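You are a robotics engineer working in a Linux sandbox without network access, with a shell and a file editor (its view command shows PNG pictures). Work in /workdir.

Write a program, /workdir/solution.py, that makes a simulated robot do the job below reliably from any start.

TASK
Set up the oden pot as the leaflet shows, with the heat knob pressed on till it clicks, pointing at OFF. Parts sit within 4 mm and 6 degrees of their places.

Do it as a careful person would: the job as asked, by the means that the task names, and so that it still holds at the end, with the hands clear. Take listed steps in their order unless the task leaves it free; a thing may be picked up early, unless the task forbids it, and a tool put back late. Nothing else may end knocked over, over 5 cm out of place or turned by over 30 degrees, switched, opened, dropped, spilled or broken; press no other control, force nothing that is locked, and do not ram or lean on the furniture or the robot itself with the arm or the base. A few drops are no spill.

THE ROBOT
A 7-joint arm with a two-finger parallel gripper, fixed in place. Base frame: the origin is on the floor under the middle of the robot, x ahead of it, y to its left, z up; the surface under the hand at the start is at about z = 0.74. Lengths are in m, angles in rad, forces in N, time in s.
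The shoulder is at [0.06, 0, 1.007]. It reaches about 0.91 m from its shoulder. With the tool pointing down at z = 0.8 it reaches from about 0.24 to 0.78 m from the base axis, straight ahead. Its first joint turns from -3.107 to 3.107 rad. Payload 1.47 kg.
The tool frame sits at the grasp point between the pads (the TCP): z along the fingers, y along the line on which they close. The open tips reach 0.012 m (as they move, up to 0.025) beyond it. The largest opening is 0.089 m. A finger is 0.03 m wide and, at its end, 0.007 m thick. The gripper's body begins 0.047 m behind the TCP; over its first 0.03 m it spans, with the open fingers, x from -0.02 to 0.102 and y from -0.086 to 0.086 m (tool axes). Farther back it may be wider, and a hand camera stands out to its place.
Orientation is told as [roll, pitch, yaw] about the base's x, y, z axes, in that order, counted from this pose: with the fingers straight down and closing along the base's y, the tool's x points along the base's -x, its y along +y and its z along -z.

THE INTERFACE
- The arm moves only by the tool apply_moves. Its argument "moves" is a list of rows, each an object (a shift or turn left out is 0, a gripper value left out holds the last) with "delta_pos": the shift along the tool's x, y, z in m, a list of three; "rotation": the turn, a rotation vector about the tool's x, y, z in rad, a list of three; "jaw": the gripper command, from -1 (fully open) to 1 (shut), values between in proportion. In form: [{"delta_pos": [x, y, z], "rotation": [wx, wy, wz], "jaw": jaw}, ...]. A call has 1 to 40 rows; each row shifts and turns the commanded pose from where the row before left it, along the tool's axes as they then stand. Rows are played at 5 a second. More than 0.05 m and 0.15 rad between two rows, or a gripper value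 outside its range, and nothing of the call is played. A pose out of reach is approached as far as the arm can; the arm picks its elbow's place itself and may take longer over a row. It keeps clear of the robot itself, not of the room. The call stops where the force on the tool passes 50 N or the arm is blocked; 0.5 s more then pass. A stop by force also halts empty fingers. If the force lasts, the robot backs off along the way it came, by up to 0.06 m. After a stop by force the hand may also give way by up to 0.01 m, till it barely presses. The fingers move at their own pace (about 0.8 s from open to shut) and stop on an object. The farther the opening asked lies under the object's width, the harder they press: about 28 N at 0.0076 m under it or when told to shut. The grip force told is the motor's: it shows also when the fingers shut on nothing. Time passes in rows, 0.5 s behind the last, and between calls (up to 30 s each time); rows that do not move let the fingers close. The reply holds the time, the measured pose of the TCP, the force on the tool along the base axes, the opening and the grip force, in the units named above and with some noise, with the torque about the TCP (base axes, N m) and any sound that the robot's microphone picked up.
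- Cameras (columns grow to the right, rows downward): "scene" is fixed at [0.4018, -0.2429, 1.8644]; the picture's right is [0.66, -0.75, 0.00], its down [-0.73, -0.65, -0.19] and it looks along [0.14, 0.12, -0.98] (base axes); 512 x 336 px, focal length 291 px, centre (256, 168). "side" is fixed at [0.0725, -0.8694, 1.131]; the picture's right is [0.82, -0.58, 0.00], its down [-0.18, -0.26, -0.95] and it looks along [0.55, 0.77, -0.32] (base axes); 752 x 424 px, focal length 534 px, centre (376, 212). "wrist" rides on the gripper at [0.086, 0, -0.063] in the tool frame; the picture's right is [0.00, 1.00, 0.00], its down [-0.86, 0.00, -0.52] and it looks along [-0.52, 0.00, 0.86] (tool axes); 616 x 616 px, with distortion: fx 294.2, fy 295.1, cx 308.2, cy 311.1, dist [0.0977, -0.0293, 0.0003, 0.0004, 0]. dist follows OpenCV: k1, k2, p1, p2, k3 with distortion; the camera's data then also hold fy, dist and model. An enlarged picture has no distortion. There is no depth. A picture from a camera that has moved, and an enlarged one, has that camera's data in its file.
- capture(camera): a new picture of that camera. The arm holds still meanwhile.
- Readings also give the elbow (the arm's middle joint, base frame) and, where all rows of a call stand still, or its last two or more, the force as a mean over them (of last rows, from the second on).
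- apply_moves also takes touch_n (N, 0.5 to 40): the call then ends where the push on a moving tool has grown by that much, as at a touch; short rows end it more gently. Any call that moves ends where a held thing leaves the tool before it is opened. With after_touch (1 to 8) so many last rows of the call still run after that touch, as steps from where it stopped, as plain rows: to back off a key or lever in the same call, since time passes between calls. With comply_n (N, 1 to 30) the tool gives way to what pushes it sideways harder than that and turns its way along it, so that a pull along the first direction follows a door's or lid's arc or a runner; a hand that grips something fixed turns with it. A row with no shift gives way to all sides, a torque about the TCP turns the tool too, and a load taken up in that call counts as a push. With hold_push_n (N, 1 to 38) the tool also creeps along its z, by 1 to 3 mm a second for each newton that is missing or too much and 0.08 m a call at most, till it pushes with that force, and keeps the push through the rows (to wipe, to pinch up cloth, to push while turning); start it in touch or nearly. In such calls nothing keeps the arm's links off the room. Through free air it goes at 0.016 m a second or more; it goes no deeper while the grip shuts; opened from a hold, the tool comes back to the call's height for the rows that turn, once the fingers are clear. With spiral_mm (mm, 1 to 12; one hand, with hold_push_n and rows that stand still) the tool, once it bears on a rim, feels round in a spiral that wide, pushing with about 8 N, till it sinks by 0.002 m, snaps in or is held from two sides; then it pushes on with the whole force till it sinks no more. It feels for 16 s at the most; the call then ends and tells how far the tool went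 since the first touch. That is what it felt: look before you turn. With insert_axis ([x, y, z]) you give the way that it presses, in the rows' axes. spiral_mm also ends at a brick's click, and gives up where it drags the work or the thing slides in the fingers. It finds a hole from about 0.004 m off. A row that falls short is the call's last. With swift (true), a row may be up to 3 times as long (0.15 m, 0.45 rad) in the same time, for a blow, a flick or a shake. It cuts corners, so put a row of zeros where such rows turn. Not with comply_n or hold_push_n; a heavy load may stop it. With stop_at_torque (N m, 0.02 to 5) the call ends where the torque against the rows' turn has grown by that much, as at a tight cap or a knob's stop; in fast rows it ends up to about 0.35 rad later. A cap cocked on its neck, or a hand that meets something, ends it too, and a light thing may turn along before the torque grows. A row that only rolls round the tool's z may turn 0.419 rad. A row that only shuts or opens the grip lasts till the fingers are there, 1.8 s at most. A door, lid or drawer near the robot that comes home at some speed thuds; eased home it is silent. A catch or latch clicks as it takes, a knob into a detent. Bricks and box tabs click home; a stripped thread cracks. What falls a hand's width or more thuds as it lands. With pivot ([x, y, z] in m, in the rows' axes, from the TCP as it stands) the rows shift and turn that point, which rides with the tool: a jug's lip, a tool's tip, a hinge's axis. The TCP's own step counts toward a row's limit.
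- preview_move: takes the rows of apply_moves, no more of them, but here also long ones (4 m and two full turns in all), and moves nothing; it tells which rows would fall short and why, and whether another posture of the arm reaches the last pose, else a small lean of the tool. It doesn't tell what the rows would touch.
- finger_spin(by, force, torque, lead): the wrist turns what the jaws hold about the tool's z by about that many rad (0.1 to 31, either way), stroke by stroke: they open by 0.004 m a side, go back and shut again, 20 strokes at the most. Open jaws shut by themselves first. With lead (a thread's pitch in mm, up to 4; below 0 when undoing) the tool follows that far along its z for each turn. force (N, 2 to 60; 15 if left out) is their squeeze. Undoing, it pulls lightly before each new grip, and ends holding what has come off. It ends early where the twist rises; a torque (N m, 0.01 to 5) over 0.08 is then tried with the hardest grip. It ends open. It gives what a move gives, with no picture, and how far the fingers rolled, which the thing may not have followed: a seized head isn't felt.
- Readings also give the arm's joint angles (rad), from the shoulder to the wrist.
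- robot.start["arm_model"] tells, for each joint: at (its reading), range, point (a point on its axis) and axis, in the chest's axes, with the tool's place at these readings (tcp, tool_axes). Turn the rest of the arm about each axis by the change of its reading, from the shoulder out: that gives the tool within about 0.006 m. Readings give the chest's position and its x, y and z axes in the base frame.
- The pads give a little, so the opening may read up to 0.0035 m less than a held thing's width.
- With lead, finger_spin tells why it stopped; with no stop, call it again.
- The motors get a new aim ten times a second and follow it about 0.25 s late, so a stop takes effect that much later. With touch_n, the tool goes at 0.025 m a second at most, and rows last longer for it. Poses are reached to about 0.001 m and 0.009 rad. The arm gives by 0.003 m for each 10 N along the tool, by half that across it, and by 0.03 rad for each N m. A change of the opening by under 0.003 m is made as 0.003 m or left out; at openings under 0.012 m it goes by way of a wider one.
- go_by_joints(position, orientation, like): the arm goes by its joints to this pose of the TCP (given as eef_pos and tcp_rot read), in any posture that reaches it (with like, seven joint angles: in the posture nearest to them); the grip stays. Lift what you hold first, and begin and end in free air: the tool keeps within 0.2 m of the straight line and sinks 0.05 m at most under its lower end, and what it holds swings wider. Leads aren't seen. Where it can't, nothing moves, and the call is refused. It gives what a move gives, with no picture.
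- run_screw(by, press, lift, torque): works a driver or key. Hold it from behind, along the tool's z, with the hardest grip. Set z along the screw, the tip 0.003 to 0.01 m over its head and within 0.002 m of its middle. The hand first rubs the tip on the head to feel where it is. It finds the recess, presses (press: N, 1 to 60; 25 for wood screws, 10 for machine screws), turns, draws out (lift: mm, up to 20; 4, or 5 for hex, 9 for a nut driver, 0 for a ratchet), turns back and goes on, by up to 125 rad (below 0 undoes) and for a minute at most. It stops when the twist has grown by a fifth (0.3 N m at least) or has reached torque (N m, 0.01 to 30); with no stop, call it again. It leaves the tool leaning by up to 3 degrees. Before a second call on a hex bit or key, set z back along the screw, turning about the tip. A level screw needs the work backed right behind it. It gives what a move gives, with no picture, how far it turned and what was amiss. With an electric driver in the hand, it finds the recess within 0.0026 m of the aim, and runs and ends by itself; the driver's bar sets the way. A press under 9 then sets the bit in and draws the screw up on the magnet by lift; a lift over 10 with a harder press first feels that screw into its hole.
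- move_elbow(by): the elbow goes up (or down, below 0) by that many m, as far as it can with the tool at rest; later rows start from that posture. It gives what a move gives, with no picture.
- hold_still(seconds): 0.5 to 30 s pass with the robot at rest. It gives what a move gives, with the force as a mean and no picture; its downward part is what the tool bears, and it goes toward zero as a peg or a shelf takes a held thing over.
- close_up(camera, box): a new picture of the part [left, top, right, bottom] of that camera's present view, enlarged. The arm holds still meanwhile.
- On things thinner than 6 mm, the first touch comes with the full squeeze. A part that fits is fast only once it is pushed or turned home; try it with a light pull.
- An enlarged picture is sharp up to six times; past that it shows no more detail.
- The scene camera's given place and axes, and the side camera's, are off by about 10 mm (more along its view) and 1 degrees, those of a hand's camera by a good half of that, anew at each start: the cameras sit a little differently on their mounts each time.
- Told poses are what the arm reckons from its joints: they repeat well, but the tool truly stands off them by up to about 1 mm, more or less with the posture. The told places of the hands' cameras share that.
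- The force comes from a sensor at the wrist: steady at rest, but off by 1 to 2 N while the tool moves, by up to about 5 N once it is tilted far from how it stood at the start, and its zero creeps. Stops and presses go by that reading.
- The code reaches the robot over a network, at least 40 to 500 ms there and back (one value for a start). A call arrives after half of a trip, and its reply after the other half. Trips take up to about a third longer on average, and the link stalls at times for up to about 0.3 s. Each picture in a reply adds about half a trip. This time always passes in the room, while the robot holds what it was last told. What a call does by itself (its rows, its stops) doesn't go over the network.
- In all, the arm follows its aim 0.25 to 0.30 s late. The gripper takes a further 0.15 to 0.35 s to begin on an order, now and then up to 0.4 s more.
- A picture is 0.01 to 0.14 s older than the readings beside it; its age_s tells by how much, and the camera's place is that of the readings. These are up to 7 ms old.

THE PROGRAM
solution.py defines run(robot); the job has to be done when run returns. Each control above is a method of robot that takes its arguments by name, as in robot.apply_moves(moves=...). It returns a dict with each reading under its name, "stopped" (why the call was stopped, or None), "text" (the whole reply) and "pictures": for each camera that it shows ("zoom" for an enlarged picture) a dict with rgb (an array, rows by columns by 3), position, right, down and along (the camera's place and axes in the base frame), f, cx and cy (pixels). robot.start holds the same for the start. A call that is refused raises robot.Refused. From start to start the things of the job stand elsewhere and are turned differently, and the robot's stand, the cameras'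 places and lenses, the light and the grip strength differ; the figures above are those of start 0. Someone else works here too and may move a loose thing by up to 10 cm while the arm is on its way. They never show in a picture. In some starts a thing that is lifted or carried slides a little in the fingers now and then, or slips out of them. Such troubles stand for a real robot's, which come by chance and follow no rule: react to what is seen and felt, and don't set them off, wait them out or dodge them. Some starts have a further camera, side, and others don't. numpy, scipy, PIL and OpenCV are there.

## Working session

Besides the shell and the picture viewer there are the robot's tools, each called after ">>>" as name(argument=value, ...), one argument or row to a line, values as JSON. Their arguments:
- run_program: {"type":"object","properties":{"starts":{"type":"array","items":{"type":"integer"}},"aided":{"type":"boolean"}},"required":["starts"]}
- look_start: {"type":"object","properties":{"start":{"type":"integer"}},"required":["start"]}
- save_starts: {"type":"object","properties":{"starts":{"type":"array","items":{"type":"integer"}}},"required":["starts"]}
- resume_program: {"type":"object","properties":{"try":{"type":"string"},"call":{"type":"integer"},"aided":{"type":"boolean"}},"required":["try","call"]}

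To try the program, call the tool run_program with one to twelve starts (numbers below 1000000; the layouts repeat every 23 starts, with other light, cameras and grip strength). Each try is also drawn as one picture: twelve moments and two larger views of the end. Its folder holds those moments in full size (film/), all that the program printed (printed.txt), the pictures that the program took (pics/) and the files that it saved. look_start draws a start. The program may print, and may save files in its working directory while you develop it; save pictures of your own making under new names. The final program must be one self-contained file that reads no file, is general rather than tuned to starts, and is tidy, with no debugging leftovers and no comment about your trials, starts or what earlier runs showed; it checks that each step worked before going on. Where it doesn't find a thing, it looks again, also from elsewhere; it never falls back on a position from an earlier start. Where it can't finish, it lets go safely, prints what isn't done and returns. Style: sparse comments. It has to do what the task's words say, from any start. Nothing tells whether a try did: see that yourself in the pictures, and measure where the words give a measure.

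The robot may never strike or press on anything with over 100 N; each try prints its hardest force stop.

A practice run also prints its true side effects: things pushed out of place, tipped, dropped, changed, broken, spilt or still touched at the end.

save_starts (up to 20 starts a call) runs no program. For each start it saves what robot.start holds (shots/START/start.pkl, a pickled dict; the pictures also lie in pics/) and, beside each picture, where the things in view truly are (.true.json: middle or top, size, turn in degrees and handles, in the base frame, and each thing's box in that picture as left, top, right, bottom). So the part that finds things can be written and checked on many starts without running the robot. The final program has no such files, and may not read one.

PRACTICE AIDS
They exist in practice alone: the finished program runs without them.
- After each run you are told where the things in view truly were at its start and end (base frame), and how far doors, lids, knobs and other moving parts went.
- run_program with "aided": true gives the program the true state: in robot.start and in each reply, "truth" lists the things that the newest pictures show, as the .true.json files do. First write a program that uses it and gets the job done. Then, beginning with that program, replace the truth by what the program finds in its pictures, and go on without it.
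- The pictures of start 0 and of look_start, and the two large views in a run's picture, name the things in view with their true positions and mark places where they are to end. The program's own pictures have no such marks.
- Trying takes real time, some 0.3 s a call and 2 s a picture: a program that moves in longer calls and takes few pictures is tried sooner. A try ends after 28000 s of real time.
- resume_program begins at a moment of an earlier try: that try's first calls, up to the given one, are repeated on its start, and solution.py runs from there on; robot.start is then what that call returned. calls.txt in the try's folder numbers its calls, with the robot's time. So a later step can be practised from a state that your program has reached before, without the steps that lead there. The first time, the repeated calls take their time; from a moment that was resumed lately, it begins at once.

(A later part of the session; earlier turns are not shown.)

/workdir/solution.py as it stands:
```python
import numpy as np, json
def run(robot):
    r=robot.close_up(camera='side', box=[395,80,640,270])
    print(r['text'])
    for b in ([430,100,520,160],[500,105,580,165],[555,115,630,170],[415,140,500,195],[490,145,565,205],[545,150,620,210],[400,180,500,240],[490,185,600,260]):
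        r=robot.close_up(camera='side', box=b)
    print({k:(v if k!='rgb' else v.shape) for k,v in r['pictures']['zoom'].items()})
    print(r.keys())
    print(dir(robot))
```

View /workdir/pics/a.png

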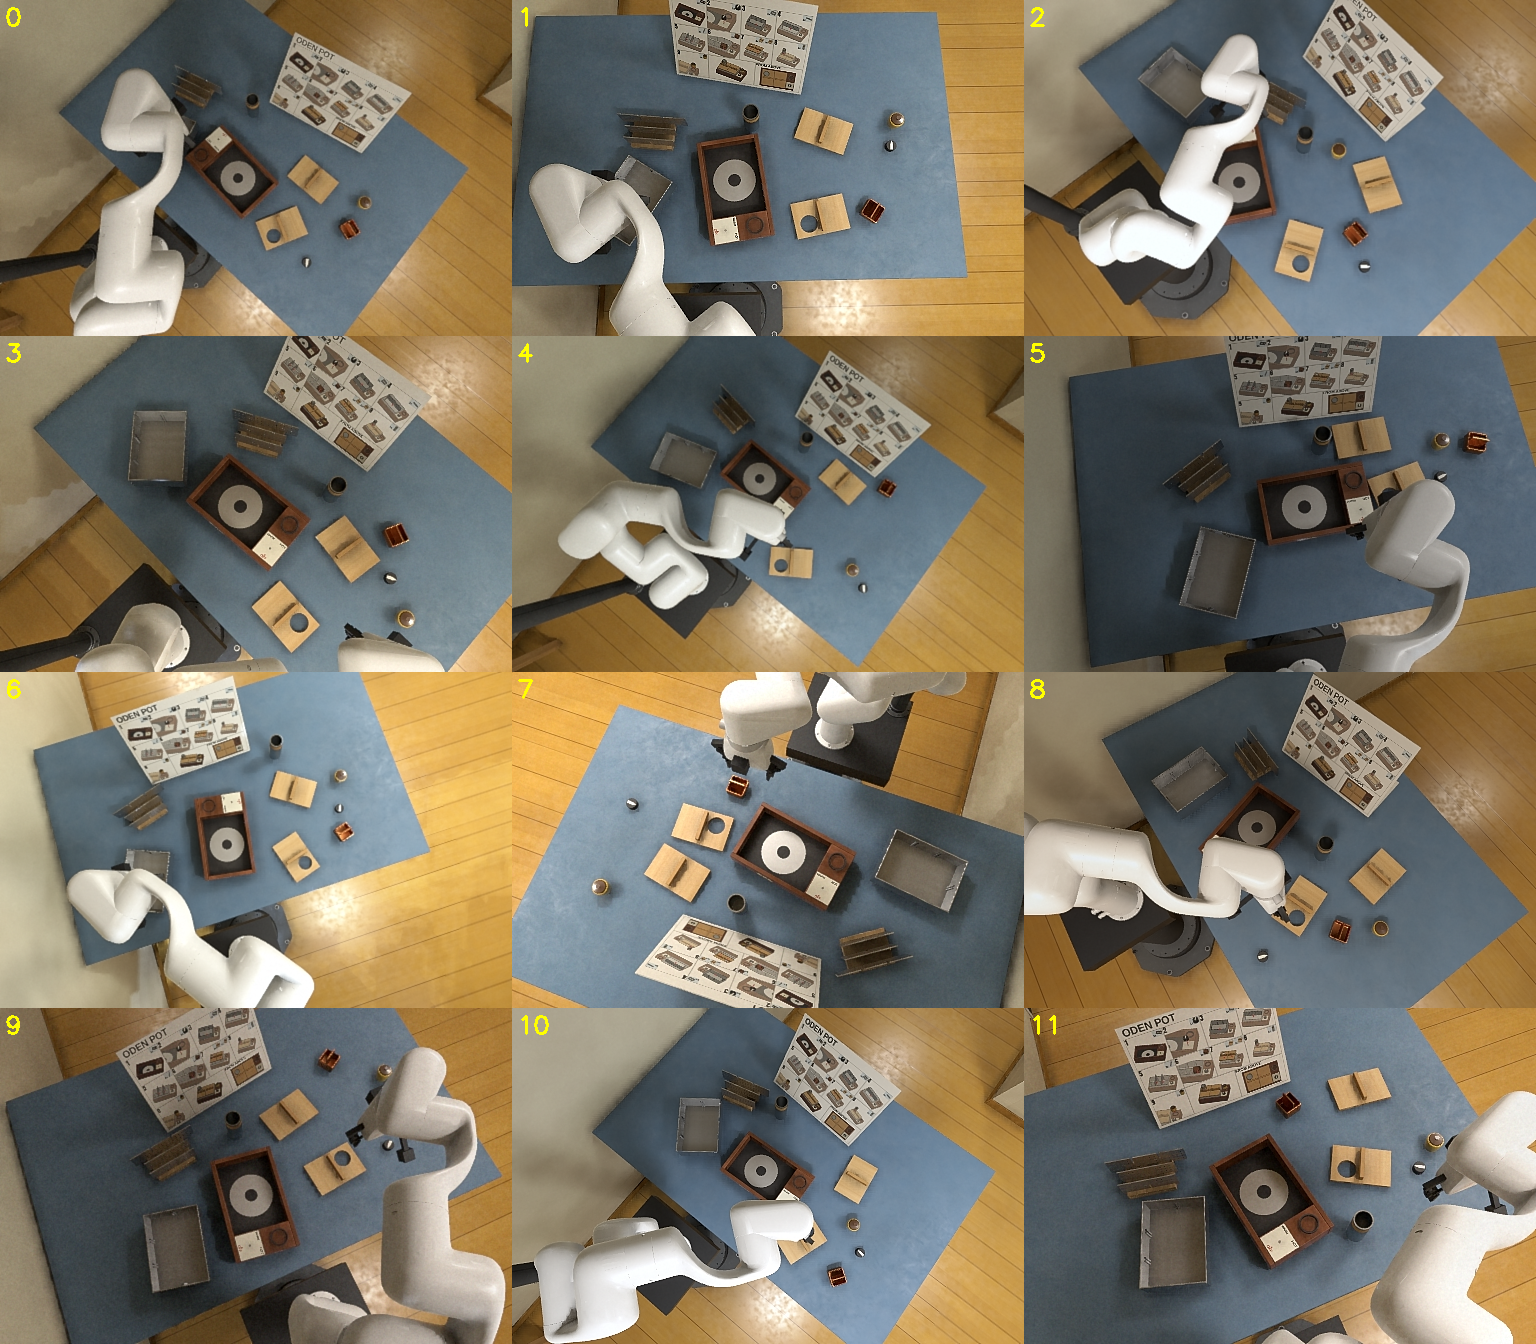

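View /workdir/pics/b.png

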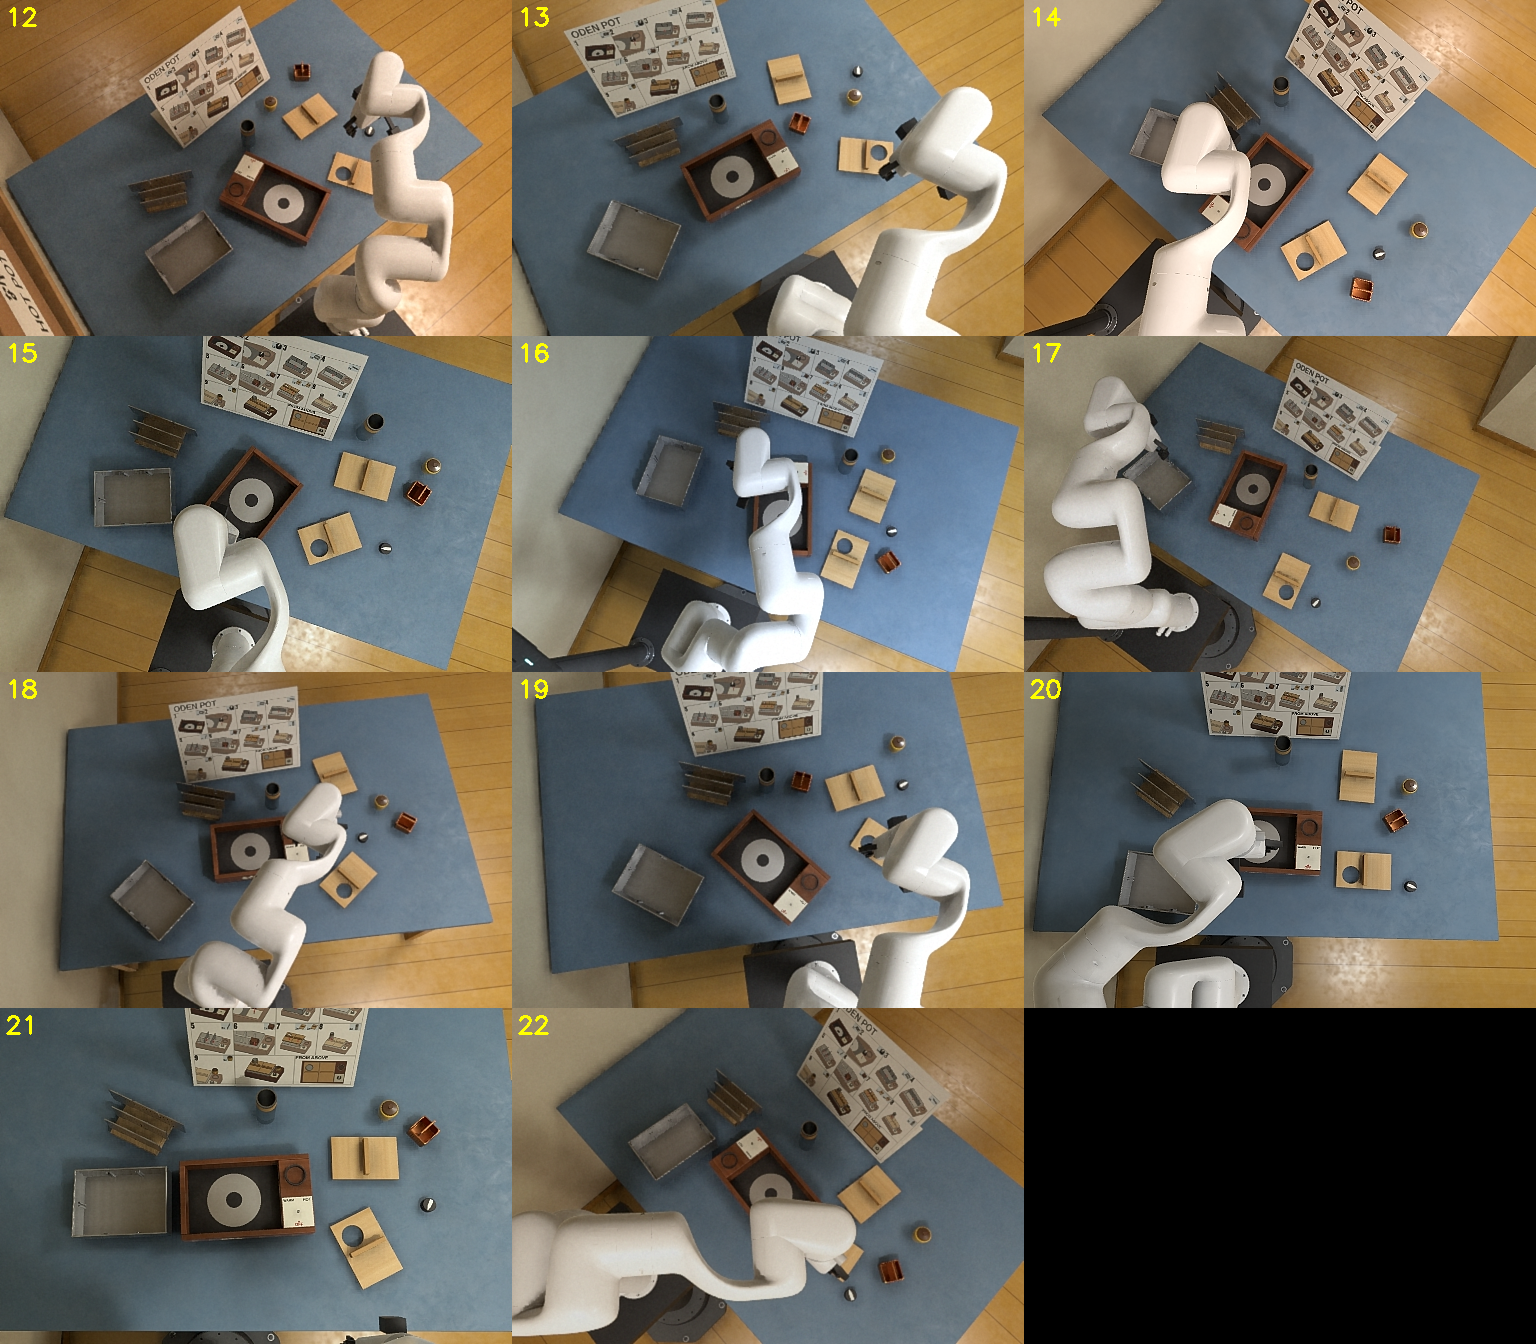

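View /workdir/pics/c.png

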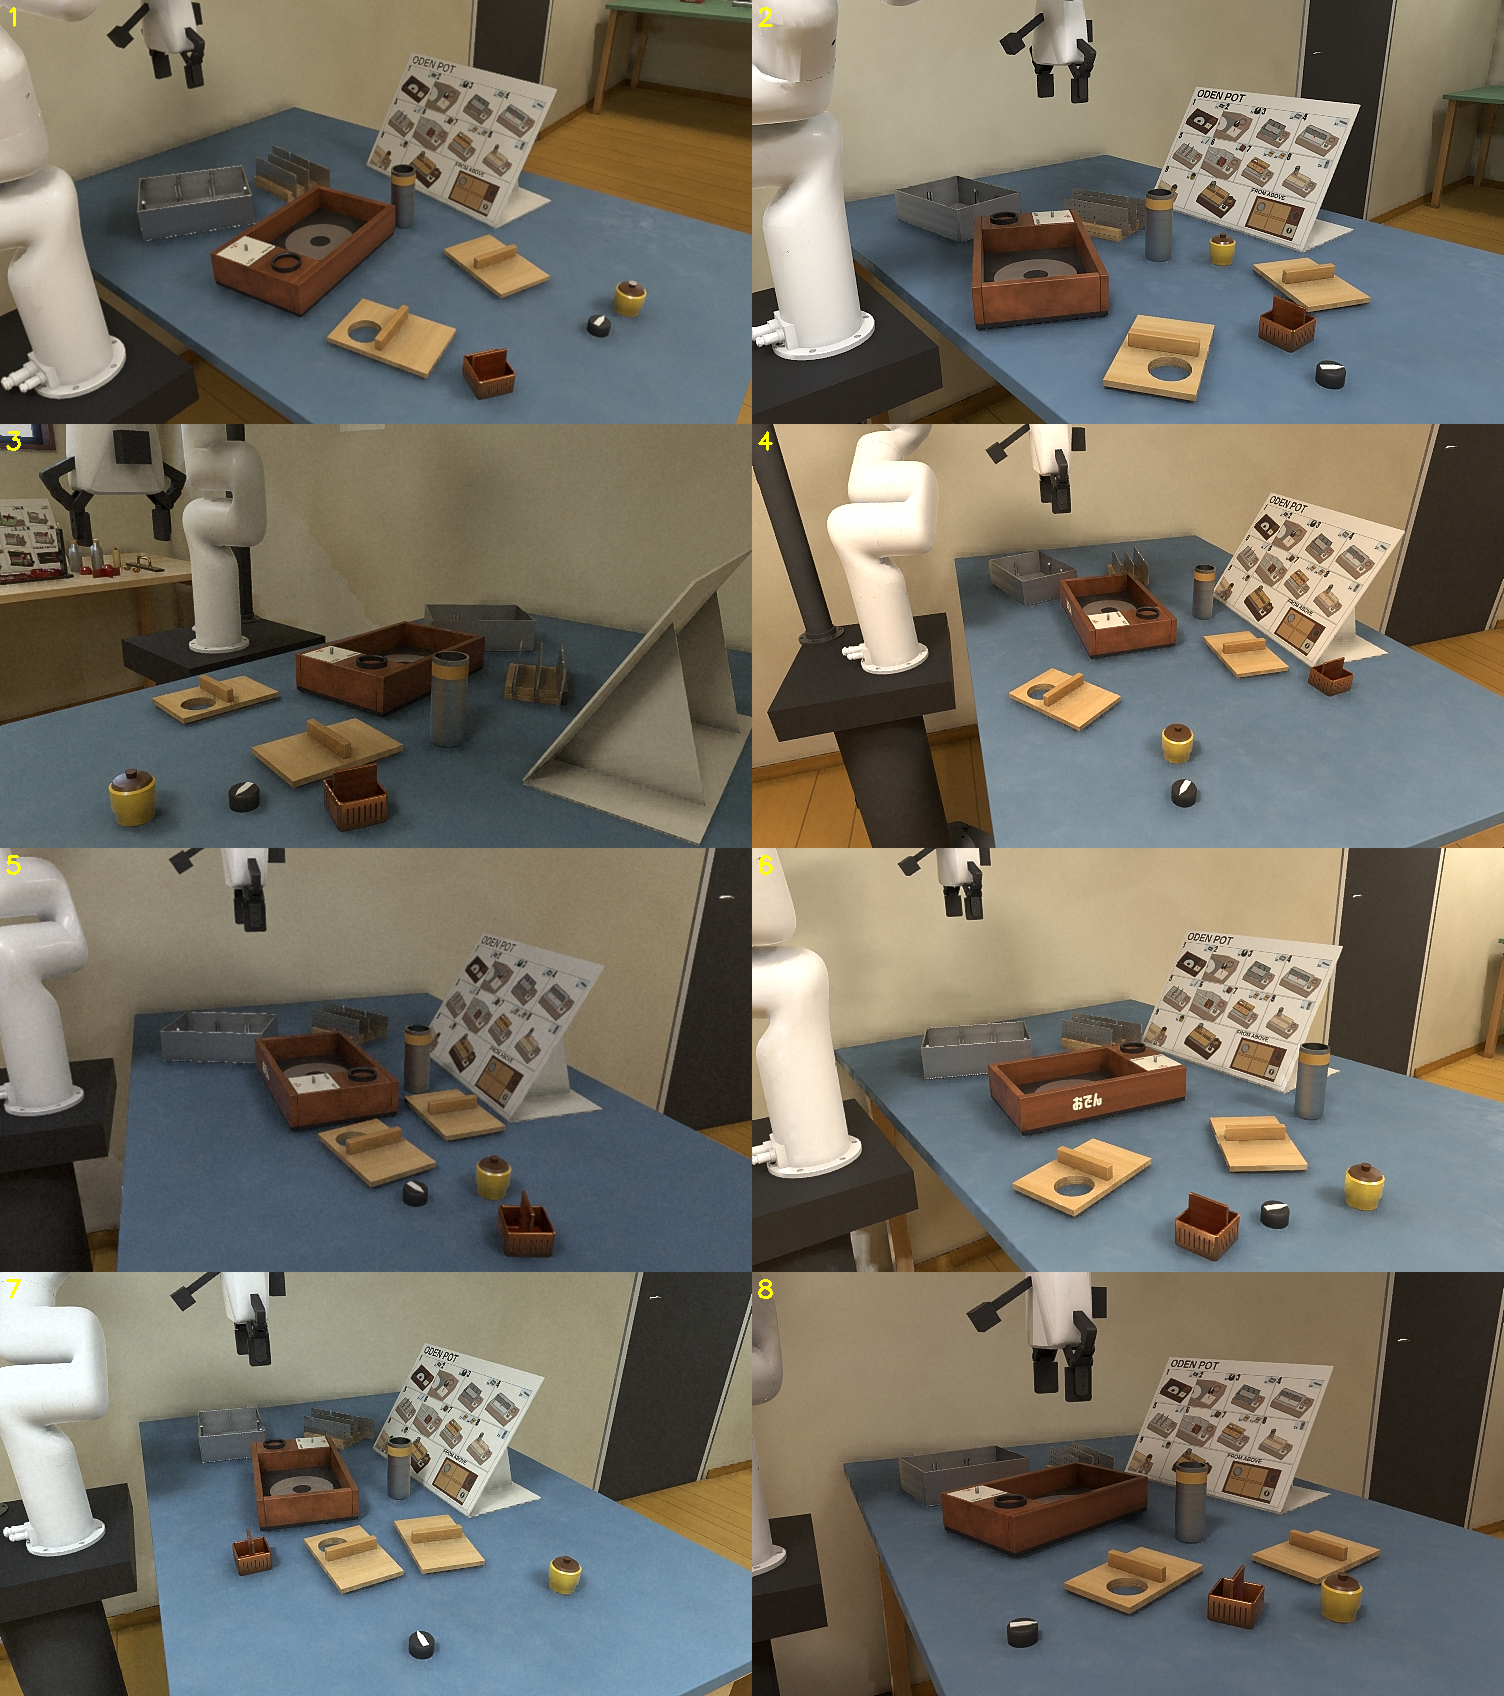

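```bash
mkdir -p /workdir/dev; cd /workdir; cat > dev/base0.py <<'E'
import numpy as np, pickle, time
from scipy.spatial.transform import Rotation as Rot
R0=np.diag([-1.,1,-1])
def rv(v): return Rot.from_rotvec(v).as_matrix()
def Rz(a): return rv([0,0,a])
def pose_of(r): return np.array(r['eef_pos'],float), Rot.from_euler('xyz',r['tcp_rot']).as_matrix()@R0
class A:
    def __init__(s,robot):
        s.r=robot; s.last=robot.start; s.p,s.R=pose_of(robot.start); s.log=[]
    def rows(s,p,R,step=0.045,ang=0.14,jaw=None):
        w=Rot.from_matrix(s.R.T@R).as_rotvec()
        n=int(max(1,np.ceil(np.linalg.norm(p-s.p)/step),np.ceil(np.linalg.norm(w)/ang)))
        out=[];Rc=s.R
        for i in range(n):
            d={'delta_pos':(Rc.T@(p-s.p)/n).tolist(),'rotation':(w/n).tolist()}
            if jaw is not None: d['jaw']=jaw
            out.append(d);Rc=Rc@rv(w/n)
        return out
    def go(s,p,R,jaw=None,step=0.045,**k):
        p=np.array(p,float)
        rows=s.rows(p,R,jaw=jaw,step=step)
        for i in range(0,len(rows),40):
            r=s.r.apply_moves(moves=rows[i:i+40],**k)
        s.last=r; s.p,s.R=pose_of(r)
        print('go err',np.round((s.p-p)*1000,1),np.round(Rot.from_matrix(s.R@R.T).as_rotvec(),3),r['stopped'],r['joint angles'],r['force'],r['t'],list(r.get('pictures',{})))
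        return r
    def snap(s,tag,zooms=()):
        r=s.r.capture(camera='wrist'); s.log.append((tag,s.last_small(),r))
        for b in zooms:
            z=s.r.close_up(camera='wrist',box=list(b)); s.log.append((tag+'z',s.last_small(),z))
        return r
    def last_small(s): return {k:v for k,v in s.last.items() if k!='pictures'}
    def save(s): pickle.dump(s.log,open('log.pkl','wb'))
E
cat dev/base0.py > solution.py; cat >> solution.py <<'E'
def run(robot):
    import os; print(os.getcwd(), os.path.exists('/workdir/dev/base0.py'))
    a=A(robot)
    T={t['name']:t for t in robot.start['truth']['things']} if isinstance(robot.start['truth'],dict) else {t['name']:t for t in robot.start['truth']}
    print(robot.start['truth'])
    def view(name,dist,yaw,tilt=0,off=(0,0,0),z=True):
        c=np.array(T[name]['centre'])+off
        R=Rz(yaw)@rv([0,tilt,0])@R0
        along=R@np.array([-0.35,0,0.94]); cam=c-along*dist
        p=cam-R@np.array([0.086,0,-0.063])
        t0=time.time()
        r=a.go(p,R)
        t1=time.time()
        r2=a.snap(name,[(208,150,408,350)] if z else [])
        print('times',t1-t0,time.time()-t1)
        return r,r2
    r,r2=view('oden heater',0.3,0)
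    print(r['text']); print(r2['text']); print(r2.keys(), r.keys())
    view('oden heater',0.3,0.8); view('oden heater',0.3,-0.8)
    view('inner pan',0.25,0); view('inner pan',0.25,1.0);view('inner pan',0.25,0,0.3)
    view('long divider',0.25,0); view('long divider',0.25,1.2)
    view('sake warmer',0.27,0)
    view('plain lid',0.22,0); view('pierced lid',0.22,0)
    view('mustard pot',0.2,-0.6); view('tofu basket',0.2,-0.6);view('heat knob',0.18,-0.6)
    a.save()
E
```

```text
(no output)
```

>>> run_program(
  starts=[0],
  aided=true,
)

```text
start 0: the program ran to its end; ended at 29 s after 42 calls; force stops 0; side effects: none; picture: runs/004_start0/film.png
truly, at the start (base frame, m): oden heater middle [0.483, -0.029, 0.781], turned 85.0 degrees; inner pan middle [0.429, 0.282, 0.775], turned -74.0 degrees; long divider middle [0.676, 0.324, 0.778], turned -76.0 degrees; short divider middle [0.606, 0.308, 0.778], turned -76.0 degrees; short divider middle [0.641, 0.316, 0.778], turned -76.0 degrees; tofu basket middle [0.607, -0.497, 0.768], turned -110.0 degrees; pierced lid middle [0.447, -0.307, 0.758], turned 62.0 degrees; plain lid middle [0.667, -0.28, 0.758], turned 180.0 degrees; sake warmer middle [0.726, 0.077, 0.802], turned 61.0 degrees; mustard pot middle [0.718, -0.477, 0.767], turned 167.0 degrees; heat knob middle [0.412, -0.455, 0.75], turned -60.0 degrees
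truly, at the end (base frame, m): oden heater middle [0.483, -0.029, 0.781], turned 85.0 degrees; inner pan middle [0.429, 0.282, 0.775], turned -74.0 degrees; long divider middle [0.676, 0.324, 0.778], turned -76.0 degrees; short divider middle [0.606, 0.308, 0.778], turned -76.0 degrees; short divider middle [0.641, 0.316, 0.778], turned -76.0 degrees; tofu basket middle [0.607, -0.497, 0.768], turned -110.0 degrees; pierced lid middle [0.447, -0.307, 0.758], turned 62.0 degrees; plain lid middle [0.667, -0.28, 0.758], turned 180.0 degrees; sake warmer middle [0.726, 0.077, 0.802], turned 61.0 degrees; mustard pot middle [0.718, -0.477, 0.767], turned 167.0 degrees; heat knob middle [0.412, -0.455, 0.75], turned -60.0 degrees
 'truth', 'pictures']) dict_keys(['stopped', 'text', 't', 'eef_pos', 'tcp_rot', 'force', 'ft_torque', 'width', 'finger_force', 'joint angles', 'elbow', "joints allow a turn about the tool's z of", 'chest position', 'chest axes', 'truth', 'pictures'])
go err [-0.5  0.6  1. ] [ 0.002 -0.005  0.001] None [1.883, -1.571, -0.913, 2.04, -1.237, 2.142, -3.061] [0.0, 0.2, 0.1] 3.6 []
times 0.8084640502929688 1.1319832801818848
go err [ 0.3 -0.2 -1. ] [-0.007  0.006 -0.001] None [1.808, -1.36, -1.03, 2.058, -1.105, 1.936, -1.473] [-0.3, -0.1, 0.1] 6.9 []
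times 1.2389051914215088 1.2256591320037842
go err [0.1 0.4 1.1] [-0.002 -0.004  0.002] None [2.532, -1.274, -1.241, 1.993, -1.164, 1.735, -1.677] [-0.6, -0.1, -0.3] 9.1 []
times 0.8296177387237549 1.0539953708648682
go err [0.1 0.3 0.7] [0.008 0.003 0.   ] None [2.564, -1.384, -1.189, 1.99, -1.232, 1.824, -2.648] [0.0, 0.0, -0.1] 11.6 []
times 0.8611752986907959 1.16135573387146
go err [-0.2 -0.3  0.2] [-0.005  0.004 -0.006] None [2.71, -1.292, -1.379, 1.559, -0.995, 1.866, -1.881] [-0.2, 0.1, -0.2] 14.0 []
times 0.9338717460632324 1.4398016929626465
go err [-52.5 -10.5  -2.6] [0.003 0.08  0.005] None [3.065, -1.204, -1.597, 0.974, -1.182, 1.799, -2.211] [-0.3, 0.1, 0.2] 15.8 []
times 0.7793033123016357 1.149113655090332
go err [-51.7 -10.9  -2.7] [-0.044  0.066 -1.16 ] None [3.061, -1.204, -1.595, 0.977, -1.189, 1.796, -2.246] [-0.1, 0.0, -0.3] 16.8 []
times 0.4299638271331787 1.2185828685760498
go err [-1.6  1.2 -0.2] [ 0.006 -0.002 -0.004] None [2.766, -1.147, -1.599, 0.833, -1.229, 1.827, -2.641] [-0.4, 0.3, -0.2] 18.9 []
times 0.7820155620574951 1.1229894161224365
go err [ 2.6 27.8  9. ] [-0.002 -0.005 -0.   ] None [2.189, -1.44, -1.302, 1.018, -1.6, 1.864, -3.063] [-0.5, -0.1, 0.1] 21.8 []
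times 1.3291804790496826 1.1216094493865967
go err [-0.6  1.7  0.9] [-0.002 -0.005 -0.005] None [1.4, -1.63, -1.168, 1.915, -1.491, 1.965, -2.96] [-0.1, -0.1, 0.0] 23.8 []
times 0.800574779510498 1.1629412174224854
go err [-113.    72.1    3.1] [0.003 0.002 0.233] None [2.1, -1.433, -1.335, 0.745, -1.648, 1.836, -3.067] [0.0, 0.0, 0.4] 25.9 []
times 0.7821841239929199 1.1724698543548584
go err [-4.  85.8  1.7] [0.002 0.001 0.216] None [2.107, -1.429, -1.339, 0.717, -1.651, 1.831, -3.068] [-0.1, 0.1, -0.1] 26.9 []
times 0.3655529022216797 1.206700086593628
go err [ 0.3  1.4 -0.4] [-0.007 -0.004 -0.001] None [1.363, -1.56, -1.337, 1.55, -1.573, 1.799, -2.77] [0.0, 0.2, -0.1] 28.8 []
times 0.68436598777771 1.1249051094055176
```

```bash
cd /workdir; head -c 4500 runs/004_start0/printed.txt | cut -c1-700; ls runs/004_start0 runs/004_start0/pics | head -30
cat > dev/mont.py <<'E'
import cv2,numpy as np,sys
def mont(I,n,fn,scale=1):
    h=max(i.shape[0] for i in I); w=max(i.shape[1] for i in I)
    J=[]
    for i in I:
        c=np.zeros((h,w,3),np.uint8); c[:i.shape[0],:i.shape[1]]=i; J.append(c)
    while len(J)%n: J.append(J[0]*0)
    M=np.vstack([np.hstack(J[i:i+n]) for i in range(0,len(J),n)])
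    if scale!=1: M=cv2.resize(M,None,fx=scale,fy=scale,interpolation=cv2.INTER_AREA)
    cv2.imwrite(fn,M)
if __name__=='__main__':
    I=[]
    for f in sys.argv[4:]:
        im=cv2.imread(f); cv2.putText(im,f.split('/')[-1][:3],(5,25),0,0.8,(0,255,255),2); I.append(im)
    mont(I,int(sys.argv[2]),sys.argv[1],float(sys.argv[3]))
E
P=runs/004_start0/pics; python3 dev/mont.py pics/a.png 3 1 $P/001_*.png $P/003*.png $P/007*.png $P/009*.png $P/011*.png $P/013*.png;  python3 dev/mont.py pics/b.png 3 1 $P/014_*.png $P/018*.png $P/022*.png $P/024*.png $P/026*.png $P/028*.png
```

```text
/workdir/runs/004_start0 True
[{'name': 'oden heater', 'centre': [0.483, -0.029, 0.781], 'size': [0.312, 0.19, 0.082], 'yaw': 85.0, 'tilt': 0, 'foot_top_z': [0.74, 0.822]}, {'name': 'inner pan', 'centre': [0.429, 0.282, 0.775], 'size': [0.22, 0.16, 0.07], 'yaw': -74.0, 'tilt': 0, 'foot_top_z': [0.74, 0.81]}, {'name': 'long divider', 'centre': [0.676, 0.324, 0.778], 'size': [0.212, 0.003, 0.056], 'yaw': -76.0, 'tilt': 4, 'foot_top_z': [0.75, 0.806]}, {'name': 'short divider', 'centre': [0.606, 0.308, 0.778], 'size': [0.152, 0.003, 0.056], 'yaw': -76.0, 'tilt': 4, 'foot_top_z': [0.75, 0.806]}, {'name': 'short divider', 'centre': [0.641, 0.316, 0.778], 'size': [0.152, 0.003, 0.056], 'yaw': -76.0, 'tilt': 4, 'foot_top_z': [0
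go err [ 0.  -0.9 -0.9] [0.002 0.    0.   ] None [1.384, -0.784, -1.122, 2.145, -0.696, 1.442, -2.625] [0.1, 0.2, 0.1] 1.6 []
times 0.6755857467651367 1.3427188396453857
t: 1.6
eef_pos: [0.464, -0.0299, 0.9991]
tcp_rot: [0.002, 0.0, 0.0]
force: [0.1, 0.2, 0.1]
ft_torque: [-0.02, 0.01, 0.0]
width: 0.0889
finger_force: 0.2
joint angles: [1.384, -0.784, -1.122, 2.145, -0.696, 1.442, -2.625]
elbow: [0.0711, -0.196, 1.23]
joints allow a turn about the tool's z of: [6.109, -0.698]
chest position: [0.0001, 0.0001, 1.0068]
chest axes: [[1.0, -0.0001, 0.0], [0.0001, 1.0, 0.0], [0.0, 0.0, 1.0]]
taken
dict_keys(['stopped', 'text', 'taken', 'truth', 'pictures']) dict_keys(['stopped', 'text', 't', 'eef_pos', 'tcp_rot', 'force', 'ft_torque', 'width', 'finger_force', 'joint angles', 'elbow', "joints allow a turn about the tool's z of", 'chest position', 'chest axes', 'truth', 'pictures'])
go err [-0.5  0.6  1. ] [ 0.002 -0.005  0.001] None [1.883, -1.571, -0.913, 2.04, -1.237, 2.142, -3.061] [0.0, 0.2, 0.1] 3.6 []
times 0.8084640502929688 1.1319832801818848
go err [ 0.3 -0.2 -1. ] [-0.007  0.006 -0.001] None [1.808, -1.36, -1.03, 2.058, -1.105, 1.936, -1.473] [-0.3, -0.1, 0.1] 6.9 []
times 1.2389051914215088 1.2256591320037842
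go err [0.1 0.4 1.1] [-0.002 -0.004  0.002] None [2.532, -1.274, -1.241, 1.993, -1.164, 1.735, -1.677] [-0.6, -0.1, -0.3] 9.1 []
times 0.8296177387237549 1.0539953708648682
go err [0.1 0.3 0.7] [0.008 0.003 0.   ] None [2.564, -1.384, -1.189, 1.99, -1.232, 1.824, -2.648] [0.0, 0.0, -0.1] 11.6 []
times 0.8611752986907959 1.16135573387146
go err [-0.2 -0.3  0.2] [-0.005  0.004 -0.006] None [2.71, -1.292, -1.379, 1.559, -0.995, 1.866, -1.881] [-0.2, 0.1, -0.2] 14.0 []
times 0.9338717460632324 1.4398016929626465
go err [-52.5 -10.5  -2.6] [0.003 0.08  0.005] None [3.065, -1.204, -1.597, 0.974, -1.182, 1.799, -2.211] [-0.3, 0.1, 0.2] 15.8 []
times 0.7793033123016357 1.149113655090332
go err [-51.7 -10.9  -2.7] [-0.044  0.066 -1.16 ] None [3.061, -1.204, -1.595, 0.977, -1.189, 1.796, -2.246] [-0.1, 0.0, -0.3] 16.8 []
times 0.4299638271331787 1.2185828685760498
go err [-1.6  1.2 -0.2] [ 0.006 -0.002 -0.004] None [2.766, -1.147, -1.599, 0.833, -1.229, 1.827, -2.641] [-0.4, 0.3, -0.2] 18.9 []
times 0.7820155620574951 1.1229894161224365
go err [ 2.6 27.8  9. ] [-0.002 -0.005 -0.   ] None [2.189, -1.44, -1.302, 1.018, -1.6, 1.864, -3.063] [-0.5, -0.1, 0.1] 21.8 []
times 1.3291804790496826 1.1216094493865967
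go err [-0.6  1.7  0.9] [-0.002 -0.005 -0.005] None [1.4, -1.63, -1.168, 1.915, -1.491, 1.965, -2.96] [-0.1, -0.1, 0.0] 23.8 []
times 0.800574779510498 1.1629412174224854
go err [-113.    72.1    3.1] [0.003 0.002 0.233] None [2.1, -1.433, -1.335, 0.745, -1.648, 1.836, -3.067] [0.0, 0.0, 0.4] 25.9 []
times 0.7821841239929199 1.1724698543548584
go err [-4.  85.8  1.7] [0.002 0.001 0.216] None [2.107, -1.429, -1.339, 0.717, -1.651, 1.831, -3.068] [-0.1, 
runs/004_start0:
calls.txt
film
film.png
log.pkl
pics
printed.txt
solution.py

runs/004_start0/pics:
000_scene.json
000_scene.png
000_side.json
000_side.png
000_wrist.json
000_wrist.png
002_wrist.json
002_wrist.png
003_zoom.json
003_zoom.png
005_wrist.json
005_wrist.png
006_zoom.json
006_zoom.png
009_wrist.json
009_wrist.png
010_zoom.json
010_zoom.png
012_wrist.json
012_wrist.png[ WARN:0@0.009] global loadsave.cpp:275 findDecoder imread_('runs/004_start0/pics/001_*.png'): can't open/read file: check file path/integrity
[ WARN:0@0.023] global loadsave.cpp:275 findDecoder imread_('runs/004_start0/pics/007*.png'): can't open/read file: check file path/integrity
[ WARN:0@0.036] global loadsave.cpp:275 findDecoder imread_('runs/004_start0/pics/011*.png'): can't open/read file: check file path/integrity
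Traceback (most recent call last):
  File "/workdir/dev/mont.py", line 15, in <module>
    mont(I,int(sys.argv[2]),sys.argv[1],float(sys.argv[3]))
    ~~~~^^^^^^^^^^^^^^^^^^^^^^^^^^^^^^^^^^^^^^^^^^^^^^^^^^^
  File "/workdir/dev/mont.py", line 3, in mont
    h=max(i.shape[0] for i in I); w=max(i.shape[1] for i in I)
  File "/workdir/dev/mont.py", line 3, in <genexpr>
    h=max(i.shape[0] for i in I); w=max(i.shape[1] for i in I)
          ^^^^^^^
AttributeError: 'NoneType' object has no attribute 'shape'
[ WARN:0@0.007] global loadsave.cpp:275 findDecoder imread_('runs/004_start0/pics/014_*.png'): can't open/read file: check file path/integrity
[ WARN:0@0.007] global loadsave.cpp:275 findDecoder imread_('runs/004_start0/pics/018*.png'): can't open/read file: check file path/integrity
[ WARN:0@0.020] global loadsave.cpp:275 findDecoder imread_('runs/004_start0/pics/024*.png'): can't open/read file: check file path/integrity
Traceback (most recent call last):
  File "/workdir/dev/mont.py", line 15, in <module>
    mont(I,int(sys.argv[2]),sys.argv[1],float(sys.argv[3]))
    ~~~~^^^^^^^^^^^^^^^^^^^^^^^^^^^^^^^^^^^^^^^^^^^^^^^^^^^
  File "/workdir/dev/mont.py", line 3, in mont
    h=max(i.shape[0] for i in I); w=max(i.shape[1] for i in I)
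  File "/workdir/dev/mont.py", line 3, in <genexpr>
    h=max(i.shape[0] for i in I); w=max(i.shape[1] for i in I)
          ^^^^^^^
AttributeError: 'NoneType' object has no attribute 'shape'
```

View /workdir/pics/a.png

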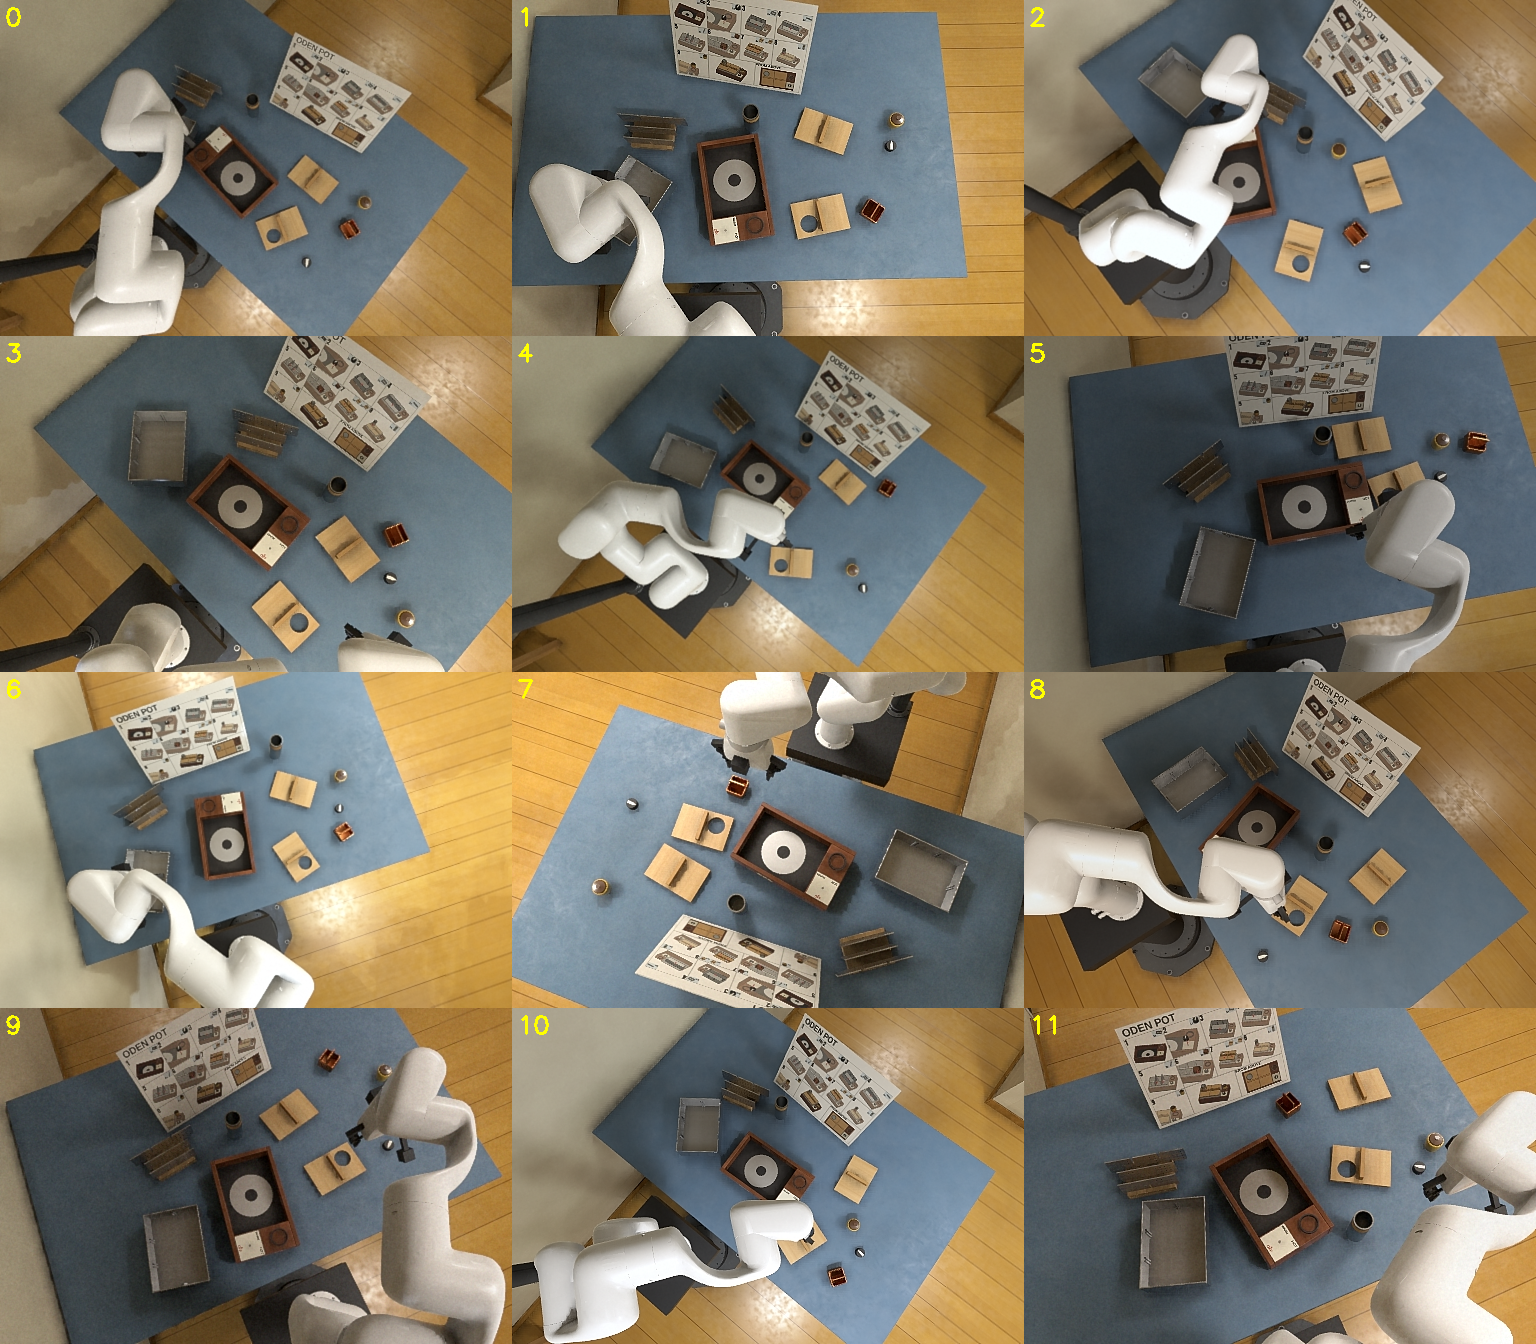

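```bash
cd /workdir; rm pics/*.png; python3 - <<'E'
import pickle,sys,cv2
sys.path.insert(0,'dev')
from mont import mont
L=pickle.load(open('runs/004_start0/log.pkl','rb'))
im=lambda i:list(L[i][2]['pictures'].values())[0]['rgb'][:,:,::-1].copy()
print([(i,l[0]) for i,l in enumerate(L)])
mont([im(i) for i in (0,6,10,12,13,17)],3,'pics/a.png')
mont([im(i) for i in (18,21,22,24,26,27)],3,'pics/b.png')
E
```

```text
[(0, 'oden heater'), (1, 'oden heaterz'), (2, 'oden heater'), (3, 'oden heaterz'), (4, 'oden heater'), (5, 'oden heaterz'), (6, 'inner pan'), (7, 'inner panz'), (8, 'inner pan'), (9, 'inner panz'), (10, 'inner pan'), (11, 'inner panz'), (12, 'long divider'), (13, 'long dividerz'), (14, 'long divider'), (15, 'long dividerz'), (16, 'sake warmer'), (17, 'sake warmerz'), (18, 'plain lid'), (19, 'plain lidz'), (20, 'pierced lid'), (21, 'pierced lidz'), (22, 'mustard pot'), (23, 'mustard potz'), (24, 'tofu basket'), (25, 'tofu basketz'), (26, 'heat knob'), (27, 'heat knobz')]
```

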